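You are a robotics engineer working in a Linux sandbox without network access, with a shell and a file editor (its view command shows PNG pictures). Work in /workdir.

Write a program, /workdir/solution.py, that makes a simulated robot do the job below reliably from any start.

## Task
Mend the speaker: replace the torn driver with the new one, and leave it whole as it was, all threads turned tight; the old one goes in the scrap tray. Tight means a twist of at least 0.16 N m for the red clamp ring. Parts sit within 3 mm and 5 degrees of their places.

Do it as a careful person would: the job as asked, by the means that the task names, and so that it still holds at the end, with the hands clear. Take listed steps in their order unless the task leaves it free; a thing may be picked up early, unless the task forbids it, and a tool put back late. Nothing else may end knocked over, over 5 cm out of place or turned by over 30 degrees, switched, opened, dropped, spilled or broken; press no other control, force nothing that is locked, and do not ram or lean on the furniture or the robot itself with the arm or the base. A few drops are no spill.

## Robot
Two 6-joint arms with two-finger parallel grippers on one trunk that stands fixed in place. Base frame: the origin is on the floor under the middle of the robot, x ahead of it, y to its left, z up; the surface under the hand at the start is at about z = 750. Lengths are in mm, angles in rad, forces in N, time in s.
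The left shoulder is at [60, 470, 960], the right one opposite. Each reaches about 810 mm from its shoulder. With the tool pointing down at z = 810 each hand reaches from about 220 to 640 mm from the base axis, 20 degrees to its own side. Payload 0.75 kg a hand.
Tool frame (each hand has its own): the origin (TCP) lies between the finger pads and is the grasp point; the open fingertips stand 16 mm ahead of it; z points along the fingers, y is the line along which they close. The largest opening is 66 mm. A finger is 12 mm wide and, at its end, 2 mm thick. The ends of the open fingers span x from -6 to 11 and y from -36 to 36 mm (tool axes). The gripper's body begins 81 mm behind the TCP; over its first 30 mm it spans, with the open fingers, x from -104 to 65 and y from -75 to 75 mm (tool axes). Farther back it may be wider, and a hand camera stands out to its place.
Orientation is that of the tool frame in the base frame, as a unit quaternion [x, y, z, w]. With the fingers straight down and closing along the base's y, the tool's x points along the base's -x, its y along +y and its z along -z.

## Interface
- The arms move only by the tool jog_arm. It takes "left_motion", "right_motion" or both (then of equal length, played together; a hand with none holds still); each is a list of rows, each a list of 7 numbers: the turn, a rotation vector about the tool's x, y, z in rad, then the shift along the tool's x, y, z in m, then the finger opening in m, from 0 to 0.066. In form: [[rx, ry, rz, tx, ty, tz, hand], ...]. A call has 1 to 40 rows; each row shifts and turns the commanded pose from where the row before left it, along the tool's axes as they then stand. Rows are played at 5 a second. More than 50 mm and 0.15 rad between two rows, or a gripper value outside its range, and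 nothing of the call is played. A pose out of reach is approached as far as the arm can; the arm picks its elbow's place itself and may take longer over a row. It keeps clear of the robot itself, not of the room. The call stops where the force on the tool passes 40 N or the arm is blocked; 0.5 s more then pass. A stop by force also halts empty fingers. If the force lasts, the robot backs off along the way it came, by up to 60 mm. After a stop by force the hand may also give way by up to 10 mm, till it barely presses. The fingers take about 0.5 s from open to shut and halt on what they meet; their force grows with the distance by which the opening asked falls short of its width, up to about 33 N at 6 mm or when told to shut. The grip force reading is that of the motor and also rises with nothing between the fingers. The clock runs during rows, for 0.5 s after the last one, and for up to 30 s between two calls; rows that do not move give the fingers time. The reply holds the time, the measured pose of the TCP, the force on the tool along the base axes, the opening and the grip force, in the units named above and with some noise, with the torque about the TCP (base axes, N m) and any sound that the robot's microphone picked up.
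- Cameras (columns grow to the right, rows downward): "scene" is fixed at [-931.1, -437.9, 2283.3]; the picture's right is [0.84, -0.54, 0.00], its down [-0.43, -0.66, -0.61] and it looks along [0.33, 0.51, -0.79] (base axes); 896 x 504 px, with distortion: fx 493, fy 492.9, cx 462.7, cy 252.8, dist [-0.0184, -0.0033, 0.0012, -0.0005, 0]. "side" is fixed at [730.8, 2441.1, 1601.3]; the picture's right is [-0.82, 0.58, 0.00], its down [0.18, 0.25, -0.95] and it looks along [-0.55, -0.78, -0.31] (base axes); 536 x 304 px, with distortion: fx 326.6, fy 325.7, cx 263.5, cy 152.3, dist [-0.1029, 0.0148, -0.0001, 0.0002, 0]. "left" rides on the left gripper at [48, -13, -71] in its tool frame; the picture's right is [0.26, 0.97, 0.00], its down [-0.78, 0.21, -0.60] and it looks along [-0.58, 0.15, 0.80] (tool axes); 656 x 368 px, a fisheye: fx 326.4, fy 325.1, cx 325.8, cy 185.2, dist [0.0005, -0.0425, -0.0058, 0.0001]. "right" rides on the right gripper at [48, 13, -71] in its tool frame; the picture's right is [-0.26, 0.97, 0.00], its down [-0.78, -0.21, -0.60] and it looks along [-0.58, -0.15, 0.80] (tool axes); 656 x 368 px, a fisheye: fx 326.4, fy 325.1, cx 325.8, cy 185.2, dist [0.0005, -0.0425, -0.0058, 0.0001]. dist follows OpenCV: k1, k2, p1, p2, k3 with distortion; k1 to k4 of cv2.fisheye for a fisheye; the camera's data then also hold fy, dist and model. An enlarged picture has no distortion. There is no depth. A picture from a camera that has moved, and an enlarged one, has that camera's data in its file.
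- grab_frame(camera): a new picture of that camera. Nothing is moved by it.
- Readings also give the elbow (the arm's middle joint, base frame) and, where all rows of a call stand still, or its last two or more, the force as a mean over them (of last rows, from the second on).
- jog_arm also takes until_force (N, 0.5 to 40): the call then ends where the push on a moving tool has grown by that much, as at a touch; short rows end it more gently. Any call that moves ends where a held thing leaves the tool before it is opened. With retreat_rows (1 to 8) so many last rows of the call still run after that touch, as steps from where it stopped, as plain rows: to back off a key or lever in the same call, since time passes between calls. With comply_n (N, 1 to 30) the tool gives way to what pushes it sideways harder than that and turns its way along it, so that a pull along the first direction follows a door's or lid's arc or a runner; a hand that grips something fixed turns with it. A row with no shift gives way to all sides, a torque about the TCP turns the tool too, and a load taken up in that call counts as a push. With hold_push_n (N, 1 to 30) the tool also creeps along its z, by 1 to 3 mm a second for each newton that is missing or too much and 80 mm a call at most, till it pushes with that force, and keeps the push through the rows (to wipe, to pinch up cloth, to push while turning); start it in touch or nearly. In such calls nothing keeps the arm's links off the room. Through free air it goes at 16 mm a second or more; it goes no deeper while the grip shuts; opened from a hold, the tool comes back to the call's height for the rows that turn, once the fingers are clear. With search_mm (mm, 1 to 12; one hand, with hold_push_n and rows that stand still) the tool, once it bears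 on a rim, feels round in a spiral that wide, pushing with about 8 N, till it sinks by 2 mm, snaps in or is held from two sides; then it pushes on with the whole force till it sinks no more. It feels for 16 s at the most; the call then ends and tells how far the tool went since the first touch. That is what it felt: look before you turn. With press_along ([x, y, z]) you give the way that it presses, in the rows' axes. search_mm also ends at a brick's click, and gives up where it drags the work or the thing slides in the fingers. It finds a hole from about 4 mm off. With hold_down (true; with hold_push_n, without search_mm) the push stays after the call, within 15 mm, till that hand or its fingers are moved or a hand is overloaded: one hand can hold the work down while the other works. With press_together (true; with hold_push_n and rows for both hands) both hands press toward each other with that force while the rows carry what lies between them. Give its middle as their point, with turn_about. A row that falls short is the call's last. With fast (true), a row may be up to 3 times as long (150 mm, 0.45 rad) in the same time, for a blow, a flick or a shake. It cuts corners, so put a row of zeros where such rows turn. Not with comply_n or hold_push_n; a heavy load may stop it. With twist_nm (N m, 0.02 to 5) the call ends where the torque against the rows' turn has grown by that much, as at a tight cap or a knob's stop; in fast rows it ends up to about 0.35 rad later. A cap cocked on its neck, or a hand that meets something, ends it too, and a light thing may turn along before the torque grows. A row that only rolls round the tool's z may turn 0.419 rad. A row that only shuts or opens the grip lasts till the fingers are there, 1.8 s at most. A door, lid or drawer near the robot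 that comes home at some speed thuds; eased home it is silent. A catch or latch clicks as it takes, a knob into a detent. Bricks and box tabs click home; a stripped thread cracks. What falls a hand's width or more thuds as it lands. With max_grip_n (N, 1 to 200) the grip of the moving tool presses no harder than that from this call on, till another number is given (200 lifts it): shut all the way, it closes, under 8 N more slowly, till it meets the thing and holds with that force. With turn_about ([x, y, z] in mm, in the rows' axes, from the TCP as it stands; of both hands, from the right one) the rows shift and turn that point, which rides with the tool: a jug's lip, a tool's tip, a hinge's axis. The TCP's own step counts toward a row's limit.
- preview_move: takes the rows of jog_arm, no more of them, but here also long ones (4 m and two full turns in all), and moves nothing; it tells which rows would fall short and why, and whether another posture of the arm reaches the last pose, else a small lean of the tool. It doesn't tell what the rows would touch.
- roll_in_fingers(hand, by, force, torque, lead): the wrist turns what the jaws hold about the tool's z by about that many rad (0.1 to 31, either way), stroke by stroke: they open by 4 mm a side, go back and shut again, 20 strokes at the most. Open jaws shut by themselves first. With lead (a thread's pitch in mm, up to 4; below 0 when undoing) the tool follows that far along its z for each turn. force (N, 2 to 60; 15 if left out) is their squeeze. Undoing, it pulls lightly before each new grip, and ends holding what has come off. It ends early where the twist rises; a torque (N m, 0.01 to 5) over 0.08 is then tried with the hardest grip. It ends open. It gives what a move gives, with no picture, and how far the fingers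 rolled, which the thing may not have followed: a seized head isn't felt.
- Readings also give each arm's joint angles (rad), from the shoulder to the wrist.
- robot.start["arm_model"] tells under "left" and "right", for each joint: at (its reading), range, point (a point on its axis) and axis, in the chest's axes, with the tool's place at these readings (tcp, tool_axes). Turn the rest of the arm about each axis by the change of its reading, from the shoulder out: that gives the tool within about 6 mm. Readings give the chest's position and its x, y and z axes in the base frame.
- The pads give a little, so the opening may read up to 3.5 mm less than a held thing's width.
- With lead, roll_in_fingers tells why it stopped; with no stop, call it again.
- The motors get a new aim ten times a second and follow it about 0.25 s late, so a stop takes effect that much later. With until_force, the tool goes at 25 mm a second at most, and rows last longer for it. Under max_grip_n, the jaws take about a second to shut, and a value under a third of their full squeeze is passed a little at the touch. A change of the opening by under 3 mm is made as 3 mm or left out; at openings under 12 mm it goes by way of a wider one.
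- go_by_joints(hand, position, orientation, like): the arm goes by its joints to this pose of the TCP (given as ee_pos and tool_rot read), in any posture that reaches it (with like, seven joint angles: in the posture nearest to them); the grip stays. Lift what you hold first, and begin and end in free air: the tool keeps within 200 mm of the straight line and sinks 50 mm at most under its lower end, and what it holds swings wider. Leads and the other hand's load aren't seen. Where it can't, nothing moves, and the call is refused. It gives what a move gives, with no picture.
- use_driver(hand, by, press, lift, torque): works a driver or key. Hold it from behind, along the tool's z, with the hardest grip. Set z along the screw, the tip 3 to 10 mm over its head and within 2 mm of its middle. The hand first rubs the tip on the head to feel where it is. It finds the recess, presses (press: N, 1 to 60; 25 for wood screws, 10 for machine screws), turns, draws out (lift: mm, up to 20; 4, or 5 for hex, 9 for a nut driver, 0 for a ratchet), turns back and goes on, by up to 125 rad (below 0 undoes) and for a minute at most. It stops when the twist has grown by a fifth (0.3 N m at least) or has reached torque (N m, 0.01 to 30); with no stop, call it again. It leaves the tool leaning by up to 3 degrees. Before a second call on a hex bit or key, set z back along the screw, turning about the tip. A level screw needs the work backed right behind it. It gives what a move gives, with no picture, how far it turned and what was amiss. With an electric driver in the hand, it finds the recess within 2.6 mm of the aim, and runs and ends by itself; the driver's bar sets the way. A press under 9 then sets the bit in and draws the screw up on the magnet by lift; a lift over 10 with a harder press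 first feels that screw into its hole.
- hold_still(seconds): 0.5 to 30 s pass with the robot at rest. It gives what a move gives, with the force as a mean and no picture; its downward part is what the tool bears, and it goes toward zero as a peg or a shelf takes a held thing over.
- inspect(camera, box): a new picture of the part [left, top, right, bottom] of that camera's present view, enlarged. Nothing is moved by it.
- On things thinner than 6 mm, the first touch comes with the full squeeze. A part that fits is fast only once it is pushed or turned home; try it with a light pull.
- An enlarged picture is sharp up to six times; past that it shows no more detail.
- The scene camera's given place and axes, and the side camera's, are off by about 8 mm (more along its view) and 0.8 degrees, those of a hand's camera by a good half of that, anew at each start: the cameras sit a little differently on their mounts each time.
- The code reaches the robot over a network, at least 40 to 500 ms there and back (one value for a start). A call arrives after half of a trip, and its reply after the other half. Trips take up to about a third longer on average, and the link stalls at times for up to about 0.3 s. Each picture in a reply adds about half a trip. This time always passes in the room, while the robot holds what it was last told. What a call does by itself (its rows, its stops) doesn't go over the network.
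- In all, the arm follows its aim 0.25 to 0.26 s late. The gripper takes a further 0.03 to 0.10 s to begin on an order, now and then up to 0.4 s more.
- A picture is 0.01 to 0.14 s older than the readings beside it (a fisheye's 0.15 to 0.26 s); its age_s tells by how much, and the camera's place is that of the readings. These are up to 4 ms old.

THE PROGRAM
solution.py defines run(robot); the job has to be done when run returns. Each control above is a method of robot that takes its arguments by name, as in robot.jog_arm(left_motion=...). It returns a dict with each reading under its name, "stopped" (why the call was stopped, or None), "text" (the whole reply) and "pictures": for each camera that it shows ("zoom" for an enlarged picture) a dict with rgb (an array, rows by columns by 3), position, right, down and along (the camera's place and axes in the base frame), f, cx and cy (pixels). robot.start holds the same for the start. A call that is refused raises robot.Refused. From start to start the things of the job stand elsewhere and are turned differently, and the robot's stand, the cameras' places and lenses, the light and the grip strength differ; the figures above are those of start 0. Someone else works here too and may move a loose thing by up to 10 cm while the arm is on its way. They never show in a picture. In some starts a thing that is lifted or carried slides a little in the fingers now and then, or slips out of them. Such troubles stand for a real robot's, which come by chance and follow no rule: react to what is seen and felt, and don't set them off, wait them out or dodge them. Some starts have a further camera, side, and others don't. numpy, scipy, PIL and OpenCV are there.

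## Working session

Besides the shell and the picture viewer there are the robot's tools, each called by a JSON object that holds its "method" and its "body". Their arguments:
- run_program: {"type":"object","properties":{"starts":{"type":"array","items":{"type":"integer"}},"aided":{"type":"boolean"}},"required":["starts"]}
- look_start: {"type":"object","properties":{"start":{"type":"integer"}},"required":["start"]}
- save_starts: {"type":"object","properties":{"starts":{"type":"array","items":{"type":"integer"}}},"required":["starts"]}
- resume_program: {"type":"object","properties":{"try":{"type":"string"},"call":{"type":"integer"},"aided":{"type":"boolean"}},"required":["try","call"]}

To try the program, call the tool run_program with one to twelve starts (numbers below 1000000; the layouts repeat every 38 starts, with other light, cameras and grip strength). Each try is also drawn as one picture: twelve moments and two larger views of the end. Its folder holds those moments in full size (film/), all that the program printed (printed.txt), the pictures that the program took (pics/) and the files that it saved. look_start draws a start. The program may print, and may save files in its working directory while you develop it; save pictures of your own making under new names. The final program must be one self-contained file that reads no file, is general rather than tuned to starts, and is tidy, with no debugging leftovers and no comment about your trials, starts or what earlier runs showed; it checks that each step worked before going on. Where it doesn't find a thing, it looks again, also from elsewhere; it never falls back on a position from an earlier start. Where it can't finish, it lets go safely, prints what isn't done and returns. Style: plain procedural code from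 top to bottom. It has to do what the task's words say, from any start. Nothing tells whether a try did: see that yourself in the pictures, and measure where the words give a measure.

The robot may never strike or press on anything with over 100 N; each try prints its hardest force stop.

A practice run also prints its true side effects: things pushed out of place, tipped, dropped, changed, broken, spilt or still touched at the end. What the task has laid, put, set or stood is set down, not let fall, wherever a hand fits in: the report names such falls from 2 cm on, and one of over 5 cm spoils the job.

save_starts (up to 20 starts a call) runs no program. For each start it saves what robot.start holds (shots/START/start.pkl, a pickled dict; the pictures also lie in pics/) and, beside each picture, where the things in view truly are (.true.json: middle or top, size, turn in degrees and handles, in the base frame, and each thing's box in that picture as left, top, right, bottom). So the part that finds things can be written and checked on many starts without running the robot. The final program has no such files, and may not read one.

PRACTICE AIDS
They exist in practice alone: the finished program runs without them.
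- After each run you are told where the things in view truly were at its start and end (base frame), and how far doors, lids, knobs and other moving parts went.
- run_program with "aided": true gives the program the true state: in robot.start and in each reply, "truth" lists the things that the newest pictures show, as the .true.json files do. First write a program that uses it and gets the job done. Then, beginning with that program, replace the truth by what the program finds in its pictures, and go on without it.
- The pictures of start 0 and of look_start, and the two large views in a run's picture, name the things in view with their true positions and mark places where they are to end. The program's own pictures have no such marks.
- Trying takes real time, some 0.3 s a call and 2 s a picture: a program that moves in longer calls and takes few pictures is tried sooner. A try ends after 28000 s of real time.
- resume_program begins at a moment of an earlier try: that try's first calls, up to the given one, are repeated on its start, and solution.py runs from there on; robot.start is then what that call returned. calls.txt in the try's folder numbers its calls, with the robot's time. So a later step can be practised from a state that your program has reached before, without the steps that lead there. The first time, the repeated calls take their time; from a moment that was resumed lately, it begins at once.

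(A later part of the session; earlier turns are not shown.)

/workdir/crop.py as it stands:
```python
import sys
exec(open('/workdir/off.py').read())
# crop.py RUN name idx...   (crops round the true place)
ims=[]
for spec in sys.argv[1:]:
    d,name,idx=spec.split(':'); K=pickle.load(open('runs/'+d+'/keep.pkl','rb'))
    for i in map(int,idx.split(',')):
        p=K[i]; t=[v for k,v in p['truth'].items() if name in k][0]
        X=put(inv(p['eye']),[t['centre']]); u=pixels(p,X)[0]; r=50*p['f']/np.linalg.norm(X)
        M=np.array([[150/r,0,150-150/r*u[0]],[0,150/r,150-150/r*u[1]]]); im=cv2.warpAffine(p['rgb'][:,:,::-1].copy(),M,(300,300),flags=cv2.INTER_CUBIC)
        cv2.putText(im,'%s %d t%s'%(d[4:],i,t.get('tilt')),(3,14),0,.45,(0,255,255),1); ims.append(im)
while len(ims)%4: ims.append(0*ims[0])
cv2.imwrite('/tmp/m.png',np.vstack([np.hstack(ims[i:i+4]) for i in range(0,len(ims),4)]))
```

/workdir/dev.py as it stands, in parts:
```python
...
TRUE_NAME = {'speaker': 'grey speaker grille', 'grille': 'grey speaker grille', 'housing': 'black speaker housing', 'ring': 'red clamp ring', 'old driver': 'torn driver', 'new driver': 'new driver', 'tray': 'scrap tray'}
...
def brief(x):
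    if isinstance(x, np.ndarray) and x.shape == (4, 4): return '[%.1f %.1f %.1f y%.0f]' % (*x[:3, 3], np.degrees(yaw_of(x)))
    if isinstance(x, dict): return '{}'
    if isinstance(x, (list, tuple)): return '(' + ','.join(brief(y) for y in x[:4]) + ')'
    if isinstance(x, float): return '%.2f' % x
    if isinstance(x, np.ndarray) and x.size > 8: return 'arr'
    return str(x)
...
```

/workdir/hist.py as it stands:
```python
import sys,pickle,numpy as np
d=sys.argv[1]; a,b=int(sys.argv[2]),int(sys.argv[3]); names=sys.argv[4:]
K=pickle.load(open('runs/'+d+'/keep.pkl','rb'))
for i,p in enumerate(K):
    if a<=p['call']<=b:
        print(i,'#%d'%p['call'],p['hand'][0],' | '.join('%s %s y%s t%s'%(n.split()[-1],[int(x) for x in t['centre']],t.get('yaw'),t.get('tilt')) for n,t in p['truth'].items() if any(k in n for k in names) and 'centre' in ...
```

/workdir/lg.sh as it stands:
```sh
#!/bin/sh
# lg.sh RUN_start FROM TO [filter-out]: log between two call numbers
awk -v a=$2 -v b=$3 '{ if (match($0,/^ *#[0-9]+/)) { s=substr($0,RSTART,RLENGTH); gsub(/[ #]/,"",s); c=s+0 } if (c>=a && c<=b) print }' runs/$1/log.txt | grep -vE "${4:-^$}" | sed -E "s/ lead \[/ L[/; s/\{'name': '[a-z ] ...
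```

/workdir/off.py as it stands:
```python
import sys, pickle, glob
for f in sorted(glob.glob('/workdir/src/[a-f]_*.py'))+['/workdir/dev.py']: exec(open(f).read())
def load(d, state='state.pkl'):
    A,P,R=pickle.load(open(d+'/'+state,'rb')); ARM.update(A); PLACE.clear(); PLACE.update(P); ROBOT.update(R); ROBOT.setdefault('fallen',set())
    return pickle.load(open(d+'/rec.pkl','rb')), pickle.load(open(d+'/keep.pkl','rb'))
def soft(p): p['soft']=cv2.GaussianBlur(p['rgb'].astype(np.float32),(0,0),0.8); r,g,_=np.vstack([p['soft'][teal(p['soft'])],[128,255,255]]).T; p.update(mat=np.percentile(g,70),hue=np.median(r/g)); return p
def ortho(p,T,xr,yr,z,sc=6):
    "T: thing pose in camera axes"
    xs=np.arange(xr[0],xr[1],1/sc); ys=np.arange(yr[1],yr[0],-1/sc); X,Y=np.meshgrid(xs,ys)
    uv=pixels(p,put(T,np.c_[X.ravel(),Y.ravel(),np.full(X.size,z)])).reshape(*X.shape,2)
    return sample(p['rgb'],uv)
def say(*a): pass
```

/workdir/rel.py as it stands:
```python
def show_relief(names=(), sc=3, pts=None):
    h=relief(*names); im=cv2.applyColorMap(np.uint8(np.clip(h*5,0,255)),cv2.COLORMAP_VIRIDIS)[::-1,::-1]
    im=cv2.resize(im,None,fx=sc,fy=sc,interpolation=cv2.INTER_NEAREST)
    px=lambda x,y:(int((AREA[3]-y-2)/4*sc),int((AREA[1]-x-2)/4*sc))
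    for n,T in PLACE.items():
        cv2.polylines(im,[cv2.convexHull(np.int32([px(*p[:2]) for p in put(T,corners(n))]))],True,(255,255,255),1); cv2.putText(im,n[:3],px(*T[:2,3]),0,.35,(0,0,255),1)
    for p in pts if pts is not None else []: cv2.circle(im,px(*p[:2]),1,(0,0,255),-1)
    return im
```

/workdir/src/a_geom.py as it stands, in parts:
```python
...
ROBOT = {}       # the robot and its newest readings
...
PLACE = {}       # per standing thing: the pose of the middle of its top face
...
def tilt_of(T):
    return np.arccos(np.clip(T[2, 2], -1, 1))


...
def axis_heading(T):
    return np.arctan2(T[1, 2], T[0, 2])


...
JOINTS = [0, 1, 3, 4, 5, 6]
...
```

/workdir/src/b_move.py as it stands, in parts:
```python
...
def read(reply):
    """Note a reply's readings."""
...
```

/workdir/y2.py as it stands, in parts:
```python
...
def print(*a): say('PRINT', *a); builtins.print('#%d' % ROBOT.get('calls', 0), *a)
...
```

```bash
cd /workdir; W=200 ./lg.sh 038_start3 225 260 "settled" | tail -32; echo; W=200 ./lg.sh 038_start0 41 56 "settled" | tail -16
```

```text
#236 grip 0 r [342.1 145.4 788.2] L[ 4 -13 -2 0 -7 3] F [-7.7, -17.3, 3.7] T [0.13, -0.17, 0.0] w 34.6 33.1
 see_held True [-0.52 0.31 10.71] tilt 0.1 [344.5 151.5 779.7 y-88] 'centre': [342.0, 157.0, 769.0], 'yaw': -88.0, 'tilt': 0, 'foot_top_z': [757.0, 781.0]}
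#237 t524 >> carry right [403.3 -225.7 787.6 y-118]
#238 moved r [340.9 143.8 815.8] err [ -1.18 -1.55 -11.76] [-0.87 0.65 0. ] L[ 4 -64 -6 -7 -3 10] F [1.3, 0.2, -7.0] T [0.22, -0.04, -0.01] w 34.6 33.1
#240 moved r [ 393.8 -233.6 821.9] err [-4.34 -3.81 -2.15] [-1.23 1.14 -0.73] L[ -2 -39 6 -2381 -1 2378] F [9.2, 4.0, -7.7] T [0.19, -0.07, 0.1] w 34.6 33.0
 detect tray pic 61 0.99 0.61 [402.7 -225.8 781.6 y-91] moved [ 0.03 -0.58 -0.03]
 see tray 0.99 true [402.0, -221.0, 768.0] top [757.0, 779.0] yaw -90.0 tilt 0 | err [ 0.71 -4.77] -0.9
#241 t537 >> set_down right [402.7 -225.8 787.6 y-118]
#241 t537 >>> carry right [402.7 -225.8 787.6 y-118]
#242 moved r [ 402.9 -230.8 828. ] err [ 5.43 -1.05 3.95] [ 0.31 -0.72 0.01] L[ 11 -9 -4 286 -7 -265] F [-2.8, -2.7, 4.0] T [-0.16, 0.18, -0.01] w 34.6 33.3
 see_held True [-0.52 0.29 10.75] tilt 0.7 [408.3 -226.8 819.6 y-118] 'centre': [408.0, -222.0, 806.0], 'yaw': -119.0, 'tilt': 1, 'foot_top_z': [794.0, 818.0]}
#244 moved r [ 396. -228.3 804.4] err [-1.42 1.45 0.37] [ 0.52 -0.11 -0.11] L[ 8 -10 2 39 3 -37] F [-0.4, -1.3, 3.2] T [0.09, -0.08, 0.01] w 34.6 33.3
#245 moved r [ 399.4 -226.4 795.2] err [1.93 3.35 6.13] [ 0.32 -1.08 0.47] L[ 0 2 -6 -19 2 18] F [-6.8, -5.2, 8.1] T [0.06, -0.05, 0.05] w 34.6 33.4
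#245 t544 >>> let_go right
#247 grip 54 r [ 399.2 -225.5 795.5] L[ 4 -26 -1 -20 2 17] F [3.9, 3.3, -2.8] T [-0.09, 0.25, -0.04] w 54.4 0.1
#248 moved r [ 398.4 -224.5 815.2] err [-0.81 1.01 1.21] [ 0.19 0.04 -0.22] L[ 3 -37 -9 -9 5 11] F [2.6, 3.4, -7.0] T [-0.05, 0.11, -0.04] w 54.4 0.0
#248 t549 >> looks_seated right old driver (36,26,12)
#249 moved r [ 396.4 -223.5 830.4] err [ -1.96 0.94 -34.59] [-0.06 -0. 0.59] L[ 8 -139 -34 2559 -73 -2544] F [0.4, 3.1, -6.0] T [0.02, -0.2, -0.04] w 54.4 0.0
 detect tray pic 63 0.97 0.72 [403.3 -225.5 780.3 y-91] moved [-0.27 0.6 -1.26]
 see tray 0.96 true [402.0, -221.0, 768.0] top [757.0, 779.0] yaw -90.0 tilt 0 | err [ 1.31 -4.51] -0.9
 detect old driver pic 64 0.97 1.00 [404.8 -222.7 786.8 y-118] moved [ 0.83 -0.25 1.27]
 see old driver 0.97 true [405.0, -218.0, 773.0] top [761.0, 785.0] yaw -118.0 tilt 0 | err [-0.24 -4.68] 0.3
#252 << looks_seated = True
CHECKPOINT 252
#252 t552 > insert_new_driver
#252 t552 >> next_leg new driver [344.3 64.0 808.1 y-95] (0.00)
#252 << next_leg = ((left,(-0.67,0.00,0),[344.3 64.0 808.1 y-17]),True)
#252 t552 >> find left housing -0.96
#253 moved r [ 442.9 -175. 819.3] err [ 39.52 35.76 -45.69] [ 22.24 -25.2 0.67] L[ 9 -474 -79 -2913 828 2917] F [4.2, 4.4, -11.4] T [0.18, -0.2, -0.07] w 54.4 0.1
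PRINT Stopped: row 1 steps farther than a row can; nothing moved. Not done: put the new driver in, screw the clamp ring tight, press the grille on, put the speaker back, clear the hands.
#253 t555 > clear_hands
PRINT The hands are not clear: row 1 steps farther than a row can; nothing moved.

#42 moved r [362.6 -1.8 856.1] err [-0.33 -0.08 -0.87] [-0.14 -0.21 0.3 ] L[ 2 -5 0 9 -4 -2] F [0.5, -1.9, 3.1] T [0.08, 0.26, 0.21] w 66.0 0.0
 detect speaker pic 17 0.74 1.00 [360.1 73.6 813.8 y-88] moved [-0.8 0.3 0.89]
 see speaker 0.73 true [356.0, 71.0, 800.0] top [787.0, 813.0] yaw -88.0 tilt 0 | err [4.12 2.63] 0.3
#44 moved r [361.8 52.2 835. ] err [1.08 1.39 1.25] [ 0.02 -0.31 0.09] L[ 2 -6 -14 6 -3 -4] F [-7.0, -11.1, 3.6] T [0.01, 0.26, 0.26] w 66.0 0.0
#48 moved r [361.3 52. 787.4] err [0.57 1.24 1.62] [ 0.13 -0.18 -0.05] L[ 0 -5 -15 8 0 -6] F [-7.4, -9.9, 6.3] T [0.0, 0.18, 0.28] w 66.0 0.1
#50 grip 0 r [360.9 51.2 787.5] L[-2 -7 -7 4 5 -2] F [-5.4, -4.4, 5.0] T [0.27, -0.36, -0.36] w 59.6 33.1
 detect speaker pic 18 0.79 0.78 [358.2 71.1 812.4 y-88] moved [ 1.68 -1.71 -0.52]
 see speaker 0.79 true [355.0, 71.0, 800.0] top [787.0, 813.0] yaw -88.0 tilt 0 | err [3.22 0.07] 0.2
#53 moved l [359.8 83.8 835.2] err [ 0.45 -0.37 0.93] [-0.06 -0.07 0.27] L[ 2 1 -17 3 1 -7] F [-6.2, 8.3, 5.0] T [-0.07, 0.15, -0.21] w 66.0 0.0
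#54 moved l [364.8 80.5 830.9] err [ 5.4 -3.67 16.65] [-2.04 0.08 1.87] L[ -2 30 3 -23 -6 -21] F [-3.0, 1.4, 18.9] T [0.06, 0.39, 0.1] w 66.0 0.2
PRINT Once more: the fingers came down on something
#54 t136 > clear_hands
#56 grip 66 l [364.5 80.7 831. ] L[ -1 -18 -6 9 -1 -20] F [-0.7, 0.9, -0.5] T [-0.11, 0.2, 0.0] w 66.0 0.1
```

```bash
cd /workdir; cat > d2.py <<'E'
exec(open('/workdir/off.py').read()); exec(open('rel.py').read())
ims=[]
for d,n in [('038_start36','ring'),('038_start7','ring'),('038_start8','old driver'),('038_start9','ring')]:
    R,K=load('runs/'+d); t=K[-1]['truth'][TRUE_NAME[n]]
    print(d,n,brief(PLACE[n]),'tilt %.0f head %.0f'%(np.degrees(tilt_of(PLACE[n])),np.degrees(axis_heading(PLACE[n]))),t['centre'],t['tilt'],ROBOT['fallen'],{k:brief(v) for k,v in PLACE.items()})
    ims.append(show_relief())
cv2.imwrite('/tmp/m.png',np.vstack([np.hstack(ims[:2]),np.hstack(ims[2:])]))
E
timeout 200 python d2.py
```

```text
038_start36 ring [392.1 62.9 776.5 y6] tilt 0 head 0 [390.0, 66.0, 766.0] 0 {'ring'} {'tray': '[418.6 -218.6 779.6 y-90]', 'old driver': '[419.7 -218.0 787.1 y-105]', 'housing': '[357.4 -76.3 788.6 y-91]', 'new driver': '[358.0 -54.2 808.3 y-43]', 'grille': '[398.8 62.7 920.5 y139]', 'ring': '[392.1 62.9 776.5 y6]'}
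038_start7 ring [452.8 -26.4 775.4 y-110] tilt 0 head -0 [455.0, -27.0, 766.0] 0 {'ring'} {'tray': '[412.0 -221.4 781.4 y-89]', 'housing': '[353.1 -71.4 789.2 y-89]', 'old driver': '[414.3 -219.9 788.5 y114]', 'new driver': '[353.0 -48.7 808.2 y-10]', 'grille': '[442.1 -25.9 1029.1 y155]', 'ring': '[452.8 -26.4 775.4 y-110]'}
038_start8 old driver [430.4 -149.3 775.1 y-36] tilt 67 head -36 [422.0, -139.0, 772.0] 67 {'old driver', 'ring'} {'new driver': '[349.2 59.9 781.0 y0]', 'tray': '[415.6 -224.5 779.4 y-90]', 'housing': '[369.2 -75.0 788.7 y-89]', 'grille': '[467.7 -75.0 779.6 y-85]', 'ring': '[432.5 -61.2 776.1 y-176]', 'old driver': '[430.4 -149.3 775.1 y-36]'}
038_start9 ring [537.1 -189.9 775.6 y110] tilt 0 head 0 [539.0, -189.0, 766.0] 0 set() {'tray': '[416.8 -215.6 778.7 y-89]', 'old driver': '[418.1 -214.4 784.6 y115]', 'grille': '[469.7 -76.3 782.6 y93]', 'housing': '[359.7 53.5 788.1 y-87]', 'new driver': '[367.9 64.8 781.0 y17]', 'ring': '[537.1 -189.9 775.6 y110]'}
```

View /tmp/m.png

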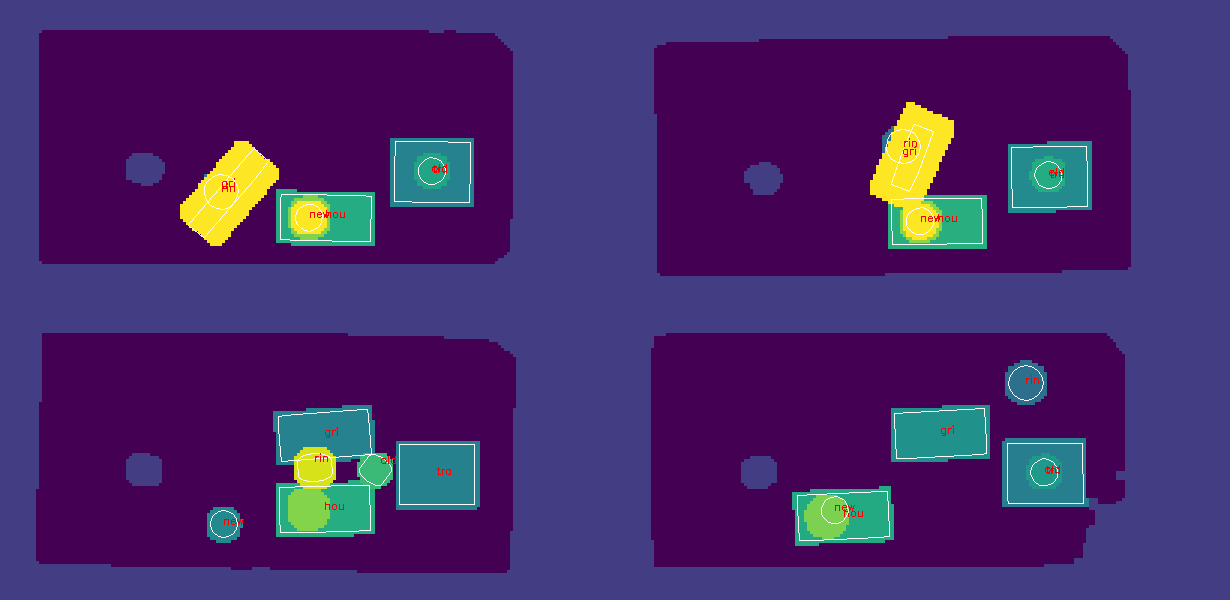

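```bash
cd /workdir; cat > d1.py <<'E'
exec(open('/workdir/off.py').read())
R,K=load('runs/038_start3')
for r in R:
    if 230<=r['call']<=253: print(r['call'],r['n'],np.array(r['right_joint angles'])[JOINTS],r['order']['right'],r['right_ee_pos'])
E
python d1.py; W=200 ./lg.sh 038_start3 197 236 "settled|moved|detect" | grep -v "see " | tail -22
```

```text
230 jog_arm [1.13 0.9  0.9  0.05 0.72 0.01] [1.16 0.73 1.05 0.04 1.03 0.04] [341.7, 149.2, 866.2]
231 jog_arm [1.14 0.98 0.93 0.04 0.63 0.02] [1.14 0.9  0.88 0.05 0.72 0.02] [342.2, 148.7, 817.8]
233 jog_arm [1.14 0.99 0.94 0.04 0.59 0.01] [1.14 0.96 0.93 0.04 0.62 0.02] [341.6, 148.4, 806.8]
234 jog_arm [1.14 1.01 0.96 0.04 0.56 0.02] [1.14 0.97 0.96 0.04 0.58 0.02] [341.4, 147.0, 789.9]
235 jog_arm [1.14 1.01 0.96 0.04 0.54 0.02] [1.14 1.   0.96 0.04 0.55 0.03] [341.9, 148.3, 790.8]
236 jog_arm [1.14 1.01 0.96 0.05 0.54 0.02] [1.14 1.   0.96 0.05 0.54 0.02] [342.1, 148.3, 790.7]
238 jog_arm [1.13 0.96 0.95 0.05 0.62 0.01] [1.14 1.   0.96 0.05 0.54 0.02] [340.4, 147.0, 818.3]
239 jog_arm [ 0.64  0.26  2.29 -0.57 -0.01  0.65] [1.14 0.9  0.94 0.05 0.62 0.02] [391.7, -224.0, 820.8]
240 jog_arm [ 0.62  0.25  2.31 -0.58  0.    0.65] [ 0.64  0.22  2.29 -2.62 -0.01  2.69] [393.6, -233.2, 821.2]
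242 jog_arm [ 0.6   0.25  2.3   0.04 -0.04  0.02] [ 0.62  0.21  2.31 -2.96 -0.    3.03] [404.8, -232.1, 827.9]
244 jog_arm [ 0.62  0.31  2.31  0.08 -0.12  0.  ] [ 0.62  0.24  2.29  0.32 -0.05 -0.24] [398.0, -230.5, 804.4]
245 jog_arm [ 0.62  0.35  2.31  0.11 -0.16 -0.04] [ 0.63  0.3   2.32  0.12 -0.11 -0.04] [401.5, -229.1, 795.2]
246 jog_arm [ 0.62  0.35  2.31  0.14 -0.16 -0.07] [ 0.62  0.36  2.3   0.09 -0.16 -0.02] [401.6, -228.9, 795.3]
247 jog_arm [ 0.63  0.35  2.31  0.13 -0.16 -0.05] [ 0.63  0.33  2.31  0.11 -0.16 -0.04] [401.4, -228.2, 795.5]
248 jog_arm [ 0.63  0.29  2.31  0.24 -0.1  -0.15] [ 0.63  0.33  2.31  0.11 -0.16 -0.04] [400.7, -226.9, 815.0]
249 jog_arm [ 0.63  0.24  2.3   0.48 -0.05 -0.4 ] [ 0.63  0.25  2.3   0.23 -0.09 -0.14] [398.9, -226.5, 830.1]
250 jog_arm [ 0.64  0.3   2.26 -0.21 -0.06  0.3 ] [ 0.64  0.1   2.27  3.04 -0.12 -2.94] [404.7, -211.4, 819.8]
253 jog_arm [ 0.63  0.59  2.29 -0.03 -0.97  0.12] [0.65 0.16 1.9  0.03 1.02 0.06] [447.6, -182.2, 821.3]
#202 t459 >> take_stock old driver
#202 t459 >>> look_for old driver
#204 t464 >>> look_for housing
#206 t468 > scrap_old_driver
#206 t468 >> next_leg old driver [401.3 -226.4 785.0 y-91] (0.00,0.30,0.60)
#206 << next_leg = ((left,(0.69,0.00,0),[346.0 152.0 781.0 y-88]),False)
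#206 t468 >> reach_for left old driver (0.69,0.00,0)
#206 t468 >>> find left old driver -0.91
#214 grip 0 l [354.6 91.9 822.2] L[ 0 -4 0 0 -5 -1] F [0.2, -0.2, 7.5] T [0.18, 0.09, -0.03] w 34.6 32.9
 see_held True [ 2.77 -0.02 9.61] tilt 0.4 [352.9 94.1 812.6 y-92] 'centre': [350.0, 98.0, 799.0], 'yaw': -92.0, 'tilt': 0, 'foot_top_z': [787.0, 811.0]}
#215 t482 >> set_down left [346.0 152.0 781.0 y-88]
#215 t482 >>> carry left [346.0 152.0 781.0 y-88]
 see_held True [ 2.74 -0.02 9.72] tilt 0.1 [346.1 151.1 818.1 y-88] 'centre': [342.0, 156.0, 805.0], 'yaw': -88.0, 'tilt': 0, 'foot_top_z': [792.0, 817.0]}
#220 t492 >>> let_go left
#222 grip 54 l [348. 150.4 791.8] L[ 1 -22 -9 0 5 1] F [6.2, -5.3, -2.1] T [0.21, 0.24, 0.07] w 54.4 0.1
#223 t496 >> next_leg old driver [401.3 -226.4 785.0 y-91] (0.00,0.30,0.60)
#223 << next_leg = ((right,(2.67,0.60,0),[401.3 -226.4 785.0 y-72]),True)
#223 t496 >> find right tray 1.42
#227 t507 >> reach_for right old driver (2.67,0.60,0)
#227 t507 >>> find right old driver 1.14
#236 grip 0 r [342.1 145.4 788.2] L[ 4 -13 -2 0 -7 3] F [-7.7, -17.3, 3.7] T [0.13, -0.17, 0.0] w 34.6 33.1
 see_held True [-0.52 0.31 10.71] tilt 0.1 [344.5 151.5 779.7 y-88] 'centre': [342.0, 157.0, 769.0], 'yaw': -88.0, 'tilt': 0, 'foot_top_z': [757.0, 781.0]}
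```

```bash
cd /workdir; W=180 ./lg.sh 038_start9 404 510 "settled|moved [lr]|grip|anchor" | grep -v "None\|see .* 0.0 " | cut -c1-150 | head -70
```

```text
 #404 jog_arm stopped in row 7 (right hand): the held thing left the tool; the commanded pose is now the measured one ['stopped in row 7 (right hand):
PRINT Once more: the new driver slipped out of the fingers
#404 t869 > clear_hands
#409 t882 >> take_stock new driver
#409 t882 >>> look_for new driver
 detect new driver pic 104 0.99 1.00 [462.1 84.3 782.7 y-90] moved [-15.77 -0.02 1.65]
 see new driver 0.99 true [464.0, 86.0, 769.0] top [757.0, 781.0] yaw -17.0 tilt 0 | err [-1.9 -1.67] -72.9
#412 t888 >>> look_for housing
 detect housing pic 105 0.97 0.96 [359.1 53.8 788.2 y-87] moved [0.33 0.23 0.18]
 see housing 0.97 true [360.0, 54.0, 777.0] top [757.0, 797.0] yaw -88.0 tilt 0 | err [-0.86 -0.18] 0.8
#414 t891 > insert_new_driver
#414 t891 >> next_leg new driver [358.1 75.8 807.2 y-87] (0.00)
#414 << next_leg = ((left,(0.80,0.00,0),[358.1 75.8 807.2 y-99]),True)
#414 t891 >> find left housing -0.92
 detect housing pic 106 0.96 0.97 [358.8 54.1 787.6 y-87] moved [-0.25 -0.29 -0.6 ]
 see housing 0.96 true [360.0, 54.0, 777.0] top [757.0, 797.0] yaw -88.0 tilt 0 | err [-1.16 0.06] 0.9
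#416 t893 >> reach_for left new driver (0.80,0.00,0)
#416 t893 >>> find left new driver -0.76
 detect new driver pic 107 1.00 1.00 [462.4 85.3 782.7 y-90] moved [-1. 0.35 0.09]
 see new driver 1.0 true [464.0, 86.0, 769.0] top [757.0, 781.0] yaw -17.0 tilt 0 | err [-1.55 -0.67] -72.9
 detect new driver pic 108 0.98 1.00 [462.4 85.3 782.3 y-90] moved [ 0.01 -0.05 -0.42]
 see new driver 0.98 true [464.0, 86.0, 769.0] top [757.0, 781.0] yaw -17.0 tilt 0 | err [-1.6 -0.68] -72.9
 see_held True [ 2.7 -0.1 8.66] tilt 0.3 [462.3 85.1 782.1 y-90] 'centre': [464.0, 86.0, 769.0], 'yaw': -17.0, 'tilt': 0, 'foot_top_z': [757.0, 781.0]
#425 t904 >> fit_in left 15 0
#425 t904 >>> carry left [357.7 76.0 806.6 y-99]
 see_held True [ 2.67 -0.07 8.75] tilt 0.1 [358.6 75.9 831.1 y-99] 'centre': [360.0, 77.0, 818.0], 'yaw': -26.0, 'tilt': 0, 'foot_top_z': [806.0, 830.
 detect housing pic 110 0.62 0.59 [359.2 53.7 787.6 y-87] moved [0.41 0.38 0.01]
 see housing 0.62 true [360.0, 54.0, 777.0] top [757.0, 797.0] yaw -88.0 tilt 0 | err [-0.77 -0.33] 0.6
#428 t909 >>> thread_through left [359.4 73.9 830.4 y127] 21
#432 through l [360.8 72.4 815.6] err [ 1.34 -1.49 -14.71] [-0. 0.06 -0.12] L[ 0 6 -7 4 -4 1] F [-2.7, 4.4, 10.8] T [0.22, 0.3, 0.03] w 34.3 32.7
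#432 t916 >> let_go left
#435 t920 >> looks_seated left new driver (2,2,2.50)
 detect housing pic 111 0.97 0.97 [359.5 53.3 788.4 y-87] moved [0.78 0.61 0.82]
 see housing 0.96 true [361.0, 54.0, 777.0] top [757.0, 797.0] yaw -88.0 tilt 0 | err [-1.51 -0.69] 0.6
 detect new driver pic 112 0.98 1.00 [358.6 75.5 808.6 y-99] moved [-1.47 -1.54 0.91]
 see new driver 0.98 true [360.0, 76.0, 794.0] top [782.0, 806.0] yaw -26.0 tilt 0 | err [-1.45 -0.5 ] -73.4
#439 << looks_seated = True
CHECKPOINT 439
#439 t924 > refit_ring
#439 t924 >> stand_up ring
#439 t924 >>> look_for ring
 detect ring pic 113 0.85 1.00 [498.0 -167.1 780.0 y118] moved [-3.17 -3.71 -0.44]
 see ring 0.84 true [495.0, -157.0, 780.0] top [748.0, 813.0] yaw -152.0 tilt 90 | err [-1.34 -1.92] -90.0
#442 t934 >>> way_to_stand ring 60 5 arr
#442 <<< way_to_stand = (right,60,(-1.08,-0.55,5),[538.0 -196.0 782.2 y-70])
 detect ring pic 114 0.79 1.00 [497.9 -165.5 781.8 y118] moved [-1.83 0.69 -1.48]
 see ring 0.79 true [495.0, -157.0, 780.0] top [748.0, 813.0] yaw -152.0 tilt 90 | err [-1.38 -0.29] 89.8
#454 t973 >>> let_go right
#457 t978 >>> take_stock ring
#457 t978 >>>> look_for ring
 detect ring pic 115 0.88 1.00 [537.4 -190.1 775.9 y110] moved [-0.2 0.22 -0.14]
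 see ring 0.87 true [539.0, -189.0, 766.0] top [757.0, 776.0] yaw 68.0 tilt 0 | err [-1.57 -1.09] 41.7
#460 t986 >>>> look_for housing
#469 t1017 >>>>> locate housing
 detect housing pic 120 0.97 0.73 [360.3 54.3 787.8 y-87] moved [ 189.56 205.23 -296.53]
 detect housing pic 121 0.97 0.96 [359.7 53.1 788.1 y-87] moved [ 0.78 -0.88 1.1 ]
 see housing 0.97 true [361.0, 54.0, 777.0] top [757.0, 797.0] yaw -88.0 tilt 0 | err [-1.26 -0.88] 0.6
#473 t1031 >> next_leg ring [358.7 75.1 809.6 y-87] (0.00)
#473 t1031 >> look_for tray
 detect tray pic 122 0.99 0.99 [416.5 -215.7 779.2 y-90] moved [-0.78 0.54 0.2 ]
 see tray 0.99 true [418.0, -215.0, 768.0] top [757.0, 779.0] yaw -90.0 tilt 0 | err [-1.46 -0.75] 0.4
#476 t1043 >> look_for grille
 detect grille pic 123 1.00 0.81 [468.6 -75.7 781.9 y93] moved [ 81.83 47.92 -133.19]
 see grille 1.0 true [471.0, -75.0, 770.0] top [757.0, 783.0] yaw -87.0 tilt 0 | err [-2.38 -0.68] -0.0
#478 t1047 >> look_for housing
 detect housing pic 124 0.97 0.95 [359.3 52.8 788.5 y-87] moved [ 0.35 -0.48 0.37]
 see housing 0.96 true [361.0, 54.0, 777.0] top [757.0, 797.0] yaw -88.0 tilt 0 | err [-1.72 -1.25] 0.5
#481 t1058 >> look_for new driver
#491 t1092 >>> locate new driver
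 detect new driver pic 129 0.95 0.69 [367.1 65.9 783.4 y17] moved [ 166.88 233.62 -325.09]
```

```bash
cd /workdir; W=200 ./lg.sh 037_start0 36 56 "settled" | tail -16; echo; W=200 ./lg.sh 038_start0 54 100 "settled|anchor" | head -40; echo;  W=200 ./lg.sh 038_start2 86 104 "settled|anchor" | tail -12
```

```text
CHECKPOINT 38
#38 t90 > remove_grille
#38 t90 >> pull_grille
#38 t90 >>> find right speaker
 detect speaker pic 16 0.97 1.00 [358.9 73.5 813.2 y-88] moved [0.01 0.35 0.2 ]
 see speaker 0.96 true [356.0, 71.0, 800.0] top [787.0, 813.0] yaw -88.0 tilt 0 | err [2.93 2.52] 0.2
#42 moved r [361.9 -1.8 856.9] err [ 0.13 -0.75 -0.27] [ 0.26 -0.1 -0.21] L[-2 -1 -6 -5 1 7] F [1.8, 2.6, 4.5] T [0.01, 0.18, 0.29] w 66.0 0.1
 detect speaker pic 17 0.74 1.00 [358.5 74.5 813.8 y-88] moved [-0.98 -0.41 0.61]
 see speaker 0.74 true [356.0, 71.0, 800.0] top [787.0, 813.0] yaw -88.0 tilt 0 | err [2.49 3.49] 0.3
#44 moved r [360. 52.8 834.1] err [0.27 1.28 0.04] [ 0.15 -0.02 0.11] L[ 1 -6 -15 -3 -3 4] F [-8.7, -10.8, 5.1] T [0.07, 0.25, 0.19] w 66.0 0.0
#46 moved r [360.6 52.2 786.8] err [0.79 0.73 0.74] [ 0.1 0.17 -0.33] L[ 1 -4 -15 4 0 -4] F [-6.8, -9.9, 6.1] T [0.05, 0.16, 0.3] w 66.0 0.0
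#49 grip 0 r [361.8 52.2 785.9] L[ -3 -25 -8 -6 5 10] F [1.9, 2.5, 0.1] T [-0.07, 0.14, 0.24] w 59.6 32.8
 detect speaker pic 18 0.81 0.81 [359.5 71.7 813.0 y-88] moved [ 1.82 0.53 -0.21]
 see speaker 0.81 true [358.0, 71.0, 800.0] top [787.0, 814.0] yaw -88.0 tilt 0 | err [1.53 0.72] -0.3
#52 moved l [361.1 82.4 834.6] err [ 1.88 -0.68 0.34] [-0.02 -0.36 0.32] L[ 1 -2 -15 3 4 -6] F [-6.0, 6.8, 4.3] T [-0.11, 0.16, -0.24] w 66.0 0.1
#54 moved l [358. 83.8 813. ] err [-1.16 0.68 -1.32] [ 0.33 0.28 -0.03] L[ 1 -2 3 15 1 -20] F [1.8, -0.2, 3.7] T [-0.07, 0.15, -0.21] w 66.0 0.0

#54 moved l [364.8 80.5 830.9] err [ 5.4 -3.67 16.65] [-2.04 0.08 1.87] L[ -2 30 3 -23 -6 -21] F [-3.0, 1.4, 18.9] T [0.06, 0.39, 0.1] w 66.0 0.2
PRINT Once more: the fingers came down on something
#54 t136 > clear_hands
#56 grip 66 l [364.5 80.7 831. ] L[ -1 -18 -6 9 -1 -20] F [-0.7, 0.9, -0.5] T [-0.11, 0.2, 0.0] w 66.0 0.1
#57 moved l [365.1 80.7 863.5] err [ 0.64 -0.03 -1.55] [ 0.14 -0.2 -0.24] L[ -1 -41 -14 0 4 6] F [-0.1, 0.5, -7.9] T [0.05, -0.17, 0.23] w 66.0 0.2
#61 grip 66 r [361.3 51.7 787.7] L[ 0 -27 -8 3 2 3] F [-2.5, -3.2, 0.1] T [0.0, -0.1, -0.09] w 66.0 0.1
#62 moved r [360.8 52.7 864.4] err [-0.47 1.05 -0.61] [0.08 0.23 0.07] L[ -1 -50 -14 0 3 6] F [0.6, 1.0, -6.3] T [0.06, -0.18, -0.26] w 66.0 0.1
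#64 t159 > remove_grille
#64 t159 >> pull_grille
#64 t159 >>> find right speaker
 detect speaker pic 19 0.96 1.00 [359.8 72.9 812.8 y-88] moved [-0.12 -0.02 -0.12]
 see speaker 0.95 true [355.0, 71.0, 800.0] top [787.0, 813.0] yaw -88.0 tilt 0 | err [4.82 1.94] 0.5
#68 moved r [363.6 -2.5 857.5] err [ 0.62 -0.91 0.61] [-0.35 -0.03 -0.33] L[ -3 -1 1 19 0 -18] F [2.3, 0.4, 4.0] T [-0.01, 0.17, 0.28] w 66.0 0.0
 detect speaker pic 20 0.76 1.00 [360.0 73.8 814.1 y-88] moved [-0.9 0.17 1.27]
 see speaker 0.76 true [355.0, 71.0, 800.0] top [787.0, 813.0] yaw -88.0 tilt 0 | err [4.95 2.84] 0.4
#70 moved r [359. 50.9 832.2] err [-1.73 -0.01 -1.44] [-0.33 0.35 -0.07] L[ 0 -4 -15 4 -3 -8] F [-7.8, -10.8, 4.0] T [0.03, 0.23, 0.2] w 66.0 0.0
#73 moved r [361.4 51.5 786. ] err [0.59 0.58 0.33] [ 0.03 -0.34 0. ] L[ -4 -3 -13 11 -2 -8] F [-7.3, -9.6, 5.7] T [0.02, 0.19, 0.26] w 66.0 0.0
#74 grip 0 r [361.5 52.1 785.9] L[ -5 -5 -10 13 -2 -12] F [-7.8, -8.8, 6.0] T [0.01, 0.08, 0.01] w 59.6 32.6
 detect speaker pic 21 0.78 0.79 [359.4 72.7 812.6 y-88] moved [ 0.24 -0.46 -0.21]
 see speaker 0.78 true [356.0, 72.0, 800.0] top [787.0, 813.0] yaw -88.0 tilt 0 | err [3.38 0.67] 0.3
#77 moved l [360.3 84.1 834.7] err [ 0.97 -0.23 0.53] [-0.06 -0.48 0.17] L[ 3 -1 -16 0 0 4] F [-6.6, 7.5, 4.8] T [-0.07, 0.17, -0.2] w 66.0 0.0
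#78 moved l [358.7 84.2 814.7] err [-0.66 -0.08 0.59] [ 0.12 0.16 -0.17] L[ -1 0 -13 16 2 -14] F [-8.0, 5.8, 5.0] T [0.16, -0.15, 0.08] w 66.0 0.1
#79 grip 0 l [359. 83.7 814.6] L[ -1 -2 -13 8 0 -3] F [-5.5, 7.1, 8.2] T [0.34, 0.19, -0.25] w 59.1 33.2
#80 moved l [358.5 84.7 815. ] err [-0.51 0.94 -3.6 ] [ 0.26 0.15 -0.16] L[ 2 -47 -6 -4 3 12] F [8.0, -6.2, -11.0] T [-0.28, 0.05, 0.0] w 59.1 33.2
#81 moved l [357.3 85.9 815.3] err [-1.73 2.12 -7.32] [ 0.86 0.49 -0.22] L[ 4 -52 -6 8 2 1] F [6.5, -3.2, -12.8] T [-0.34, -0.02, -0.01] w 59.1 32.9
#82 moved l [356.3 87. 816. ] err [ -2.7 3.26 -10.59] [ 1.39 0.82 -0.28] L[ 1 -58 -5 19 8 -10] F [3.8, -4.5, -15.8] T [-0.13, -0.38, 0.32] w 59.1 32.5
 #83 jog_arm None ['heard: pop']
#83 moved l [358.2 84.2 828. ] err [-0.83 0.49 -2.61] [0.19 0.68 0.3 ] L[ 2 -44 -6 6 3 -4] F [4.5, -3.8, -6.8] T [0.15, -0.21, 0.13] w 59.1 32.5
#83 t203 >>> withdraw left
#84 moved l [357.6 85. 844.3] err [-0.57 0.77 -1.58] [ 0.44 0.35 -0.04] L[ 1 -41 -13 12 3 -11] F [-0.8, 0.2, -8.9] T [0.08, -0.17, 0.18] w 59.1 32.5
#85 moved l [354.5 154.8 861.3] err [-1.37 -0.15 0.33] [ 0. -0.03 -0.12] L[ -3 -36 0 -4 5 -1] F [8.2, -7.3, -6.9] T [0.11, -0.12, 0.27] w 59.1 33.2
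#87 grip 66 r [361. 55.2 785.9] L[ -1 -22 -5 9 -1 -6] F [-2.9, -4.3, 0.4] T [-0.03, -0.04, -0.04] w 66.0 0.0
#88 moved r [359.6 55.2 826. ] err [-1.31 -0.03 -4.88] [-0.19 0.35 0.12] L[ -2 -51 2 -6 3 4] F [7.0, 9.4, -7.7] T [0.03, -0.21, -0.32] w 66.0 0.1
#89 moved r [360.4 55.4 863.2] err [ 0.75 0.18 -1.78] [-0.35 0.1 0. ] L[ 0 -52 -7 10 2 -12] F [-1.8, -1.5, -7.4] T [0.08, -0.16, -0.21] w 66.0 0.1
 see_held False [-6.23 0.37 9.04] tilt 1.2 [354.0 145.3 860.4 y-87] 'centre': [352.0, 143.0, 848.0], 'yaw': -88.0, 'tilt': 1, 'foot_top_z': [834.0, 862.0]}
#91 << pull_grille = left
#91 t223 >> spot_aside left
#91 t223 >>> next_leg old driver [423.2 -213.3 785.0 y-90] (0.00,0.30,0.60)
#91 <<< next_leg = ((left,(0.63,0.00,0),[454.0 56.0 781.0 y-83]),False)
#91 t223 >>> next_leg new driver [358.9 94.9 805.8 y-88] (0.00)

#95 <<< calibrate = ({},{},{},{})
#95 t235 >>> find left speaker
 detect speaker pic 35 0.99 1.00 [348.6 -62.5 812.8 y-87] moved [-0.03 0.41 -0.15]
 see speaker 0.98 true [343.0, -65.0, 800.0] top [787.0, 813.0] yaw -86.0 tilt 0 | err [5.56 2.48] -0.9
#99 moved l [345.3 12.6 860.5] err [0.76 0.6 3.65] [-0.09 -0.3 0.34] L[ -1 -3 -7 11 8 -14] F [-6.7, 6.3, 4.2] T [0.17, -0.21, 0.2] w 66.0 0.1
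 detect speaker pic 36 0.71 1.00 [347.4 -63.6 813.3 y-87] moved [ 1.03 -1.26 0.44]
 see speaker 0.71 true [343.0, -65.0, 800.0] top [787.0, 813.0] yaw -86.0 tilt 0 | err [4.35 1.38] -0.6
#101 moved l [347.4 -39. 833. ] err [ 0.02 1.52 -0.65] [0.21 0.12 0.27] L[ 2 -6 -11 1 -2 -3] F [-5.9, 10.6, 4.1] T [-0.14, 0.22, -0.23] w 66.0 0.1
#103 moved l [356.7 -55.9 829.6] err [ 9.37 -15.42 43.97] [-4.54 0.12 2.13] L[ -4 50 19 -8 -3 -61] F [-8.1, 7.2, 26.7] T [0.05, 0.43, 0.23] w 66.0 0.0
PRINT Once more: the fingers came down on something
#103 t252 > clear_hands
```

```bash
cd /workdir; python view.py runs/038_start0 2 1.2 17-18
```

```text
(no output)
```

View /tmp/m.png

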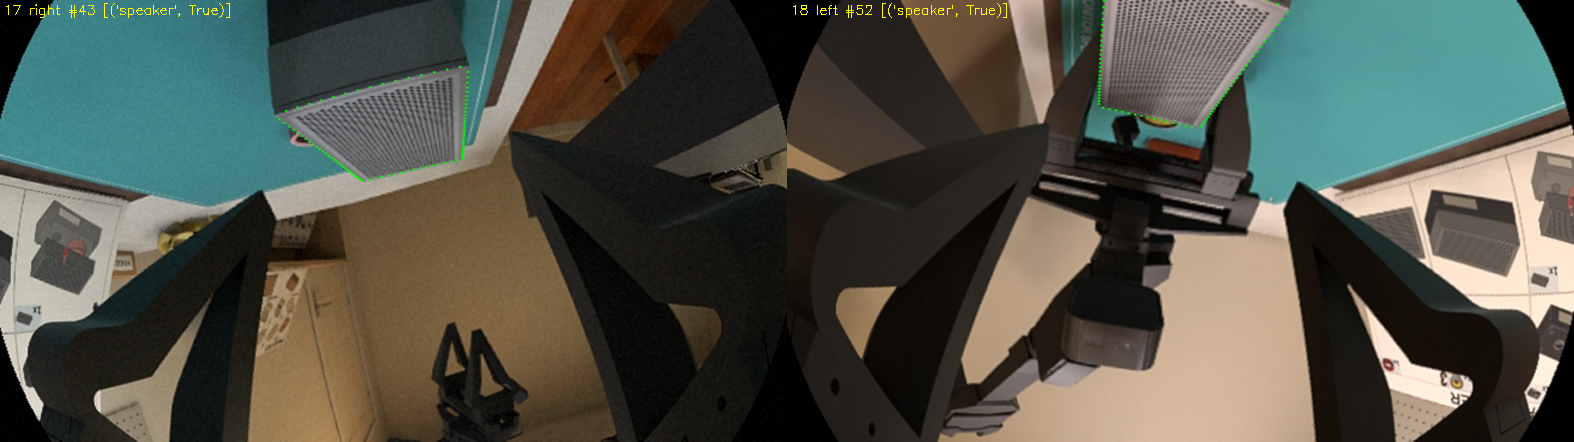

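```bash
cd /workdir; W=190 ./lg.sh 038_start6 268 303 "settled|anchor" | head -44; python hist.py 038_start6 270 430 'new d' housing | awk '{k=$5 $6 $7 $9 $12 $13 $16; if (k!=p) print; p=k}'
```

```text
#268 moved r [376.8 -59.3 828.3] err [-0.5 -0.99 -4.38] [-0.44 0.26 -0.14] L[ -5 -50 1 0 -5 -7] F [9.6, 14.0, -2.8] T [-0.12, 0.19, -0.06] w 54.4 0.1
DROP new driver [374.8 -61.9 818.7 y-10]
PRINT Once more: DROPPED the new driver
#268 t590 > clear_hands
#270 grip 66 r [376.7 -58.9 828.2] L[ 0 -26 -8 -6 3 -1] F [-3.7, -3.5, -0.5] T [0.02, -0.14, 0.0] w 66.0 0.1
#271 moved r [376.5 -59.1 864. ] err [-0.17 -0.24 -1.02] [-0.21 0.06 -0.01] L[ -2 -49 -10 1 0 -2] F [0.5, 0.6, -6.3] T [0.24, -0.12, 0.01] w 66.0 0.1
#273 t602 >> take_stock new driver
#273 t602 >>> look_for new driver
 detect new driver pic 69 0.86 1.00 [322.9 -55.2 758.6 y146] moved [-52.28 -2.24 -22.38]
 see new driver 0.85 true [325.0, -57.0, 769.0] top [757.0, 781.0] yaw 71.0 tilt 180 | err [-2.28 1.92] 74.7
#275 t608 >>> look_for housing
 detect housing pic 70 1.00 0.84 [406.9 -106.1 788.1 y-43] moved [-0.41 0.3 -0.27]
 see housing 1.0 true [409.0, -109.0, 777.0] top [757.0, 797.0] yaw -43.0 tilt 0 | err [-2.06 2.89] 0.1
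#277 t617 > insert_new_driver
#277 t617 >> stand_up new driver
#277 t617 >>> look_for new driver
 detect new driver pic 71 0.87 1.00 [323.1 -55.9 758.6 y123] moved [-0.51 -0.48 0.08]
 see new driver 0.87 true [325.0, -57.0, 769.0] top [757.0, 781.0] yaw 71.0 tilt 180 | err [-2.05 1.31] 52.3
#279 t622 >>> way_to_stand new driver 54 5 arr
#279 <<< way_to_stand = (right,54,(3.20,-0.55,5),[346.0 20.0 786.1 y-160])
#281 moved r [313.1 -55.8 847.4] err [-0.58 0.16 1.61] [0.34 0.17 0.14] L[ 4 1 -4 -10 2 6] F [0.4, 0.9, 3.9] T [-0.26, 0.06, -0.18] w 54.1 0.1
 detect new driver pic 72 0.82 1.00 [322.4 -54.7 758.7 y-29] moved [ 1.43 0.1 -0.17]
 see new driver 0.82 true [325.0, -57.0, 769.0] top [757.0, 781.0] yaw 71.0 tilt 180 | err [-2.18 2.09] 80.4
#283 moved r [315.2 -56. 818.4] err [ 1.26 -0.27 0.46] [-0.28 -0.18 -0.21] L[-4 -5 3 -6 -9 5] F [0.5, 2.4, 3.8] T [-0.23, 0.06, -0.2] w 54.1 0.1
#286 moved r [314.9 -56.5 805.5] err [ 0.97 -0.77 19.58] [-0.26 -0.35 0.02] L[ -5 40 1 -37 -42 49] F [0.2, 3.0, 4.3] T [-0.2, 0.01, -0.2] w 54.1 0.0
PRINT Once more: the fingers came down on something
#286 t638 > clear_hands
#288 grip 66 r [313.8 -59.9 815. ] L[ -1 -1 0 -41 -37 53] F [-0.1, -0.9, -5.7] T [0.22, -0.03, 0.16] w 66.0 0.1
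#289 moved r [313.7 -60.6 884.9] err [-0.1 -0.63 19.9 ] [-0.14 -0.01 -0.34] L[ -2 -8 9 -26 -42 34] F [-0.6, -0.4, -6.9] T [0.24, -0.08, 0.2] w 66.0 0.1
#292 t655 > insert_new_driver
#292 t655 >> stand_up new driver
#292 t655 >>> look_for new driver
 detect new driver pic 73 0.87 1.00 [321.8 -54.2 758.5 y-83] moved [-0.73 -0.17 0.21]
 see new driver 0.87 true [325.0, -57.0, 769.0] top [757.0, 781.0] yaw 71.0 tilt 180 | err [-3.15 2.62] 26.2
#294 t661 >>> way_to_stand new driver 54 5 arr
#294 <<< way_to_stand = (right,54,(3.27,-0.55,5),[346.0 20.0 786.0 y-160])
#297 moved r [312.9 -56.4 844.7] err [ 0.14 -0.6 -1.09] [-0.29 0.08 -0.38] L[ -1 -8 5 -3 -10 2] F [1.0, 0.2, 5.1] T [-0.22, 0.06, -0.16] w 54.1 0.1
 detect new driver pic 74 0.83 1.00 [322.6 -54.7 758.9 y-18] moved [ 0.63 -0.7 -0.4 ]
 see new driver 0.83 true [325.0, -57.0, 769.0] top [757.0, 781.0] yaw 71.0 tilt 180 | err [-1.99 2.15] -88.9
#299 moved r [312.8 -55.9 818.2] err [-1.42 0.29 0.02] [-0.09 0.14 0.07] L[-5 -5 3 -7 -8 7] F [0.1, 2.2, 4.1] T [-0.22, 0.04, -0.16] w 54.1 0.0
#302 moved r [312.7 -58.7 805.5] err [-1.49 -2.51 19.34] [-0.17 0.48 -0.18] L[ 2 45 -3 -60 -34 64] F [-0.7, -1.4, 4.3] T [-0.24, -0.03, -0.19] w 54.1 0.1
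PRINT Once more: the fingers came down on something
#302 t684 > clear_hands
69 #275 r housing [409, -109, 777] y-43.0 t0 | driver [325, -57, 769] y71.0 t180
85 #387 l housing [409, -109, 777] y-43.0 t0 | driver [356, 16, 772] y-107.0 t67
89 #409 l housing [409, -109, 777] y-43.0 t0 | driver [349, 17, 769] y-131.0 t0
```

```bash
cd /workdir; W=170 ./lg.sh 038_start8 220 262 "settled|anchor|moved [lr]" | head -50; python crop.py "038_start6:new d:72,73,74,75" 038_start8:torn:62,63,64,65
```

```text
DROP old driver [396.7 -152.5 819.7 y-100]
PRINT Once more: DROPPED the old driver
#220 t468 > clear_hands
#222 grip 66 r [ 399.2 -150.9 828.4] L[ -1 -24 -6 0 0 -3] F [-1.0, -0.5, -2.2] T [0.05, -0.22, -0.01] w 65.9 0.1
#225 t477 >> take_stock old driver
#225 t477 >>> tray_filled
 detect tray pic 54 0.99 0.94 [415.6 -224.5 779.4 y-90] moved [ 5.51 0.54 -0.23]
 see tray 0.99 true [419.0, -221.0, 768.0] top [757.0, 779.0] yaw -89.0 tilt 0 | err [-3.36 -3.49] -0.9
#228 <<< tray_filled = False
#228 t480 >>> look_for old driver
 detect old driver pic 56 0.90 1.00 [430.8 -148.5 775.6 y-35] moved [-9.97 32.83 -5.41]
 see old driver 0.90 true [422.0, -139.0, 772.0] top [745.0, 800.0] yaw -141.0 tilt 67 | err [-0.35 -3.12] -73.9
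#230 t483 >>> look_for housing
 detect housing pic 57 0.89 1.00 [369.2 -75.0 788.7 y-89] moved [-1.36 -0.76 -0.14]
 see housing 0.88 true [371.0, -71.0, 777.0] top [757.0, 797.0] yaw -88.0 tilt 0 | err [-1.76 -4.04] -0.8
#232 t493 > scrap_old_driver
#232 t493 >> stand_up old driver
#232 t493 >>> look_for old driver
 detect old driver pic 58 0.92 1.00 [430.4 -149.6 775.2 y-36] moved [ 0.46 -1.14 0.18]
 see old driver 0.91 true [422.0, -139.0, 772.0] top [745.0, 800.0] yaw -141.0 tilt 67 | err [-0.56 -4.18] -74.7
#234 t498 >>> way_to_stand old driver 54 5 arr
#234 t498 >>> room_for old driver
#234 t498 >>>> work_spot housing
#234 <<<< work_spot = [334.0 -76.0 787.0 y-89]
#234 t498 >>>> next_leg housing [334.0 -76.0 787.0 y-89] (0.00,0.30,0.60)
#234 t498 >>>> work_spot grille
#234 <<<< work_spot = [514.0 -244.0 783.0 y-85]
#234 t498 >>>> next_leg grille [514.0 -244.0 783.0 y-85] (0.00,0.30,0.60)
#234 t498 >>>> work_spot housing
#234 <<<< work_spot = [334.0 -76.0 787.0 y-89]
#234 t498 >>>> next_leg housing [334.0 -76.0 787.0 y-89] (0.00,0.30,0.60)
#234 t498 >>>> work_spot grille
#234 <<<< work_spot = [514.0 -244.0 783.0 y-85]
#234 t498 >>>> next_leg grille [514.0 -244.0 783.0 y-85] (0.00,0.30,0.60)
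#234 t498 >>>> work_spot housing
#234 <<<< work_spot = [334.0 -76.0 787.0 y-89]
#234 t498 >>>> next_leg housing [334.0 -76.0 787.0 y-89] (0.00,0.30,0.60)
#234 t498 >>>> work_spot grille
#234 <<<< work_spot = [514.0 -244.0 783.0 y-85]
#234 t498 >>>> next_leg grille [514.0 -244.0 783.0 y-85] (0.00,0.30,0.60)
#234 t498 >>> way_to_stand old driver 43.50 2.50 arr
PRINT Once more: no hand can take the old driver as it lies
#234 t498 > clear_hands
#236 grip 66 r [ 404.6 -133.6 865.6] L[ 0 -24 -2 -2 -1 -3] F [4.9, 5.4, 0.7] T [-0.22, 0.16, 0.04] w 65.9 0.1
#239 t516 > scrap_old_driver
#239 t516 >> stand_up old driver
#239 t516 >>> look_for old driver
 detect old driver pic 59 0.99 1.00 [429.8 -149.5 776.1 y-36] moved [-1.05 -0.29 -0.14]
 see old driver 0.98 true [422.0, -139.0, 772.0] top [745.0, 800.0] yaw -141.0 tilt 67 | err [-1.11 -4.05] -75.0
#241 t520 >>> way_to_stand old driver 54 5 arr
```

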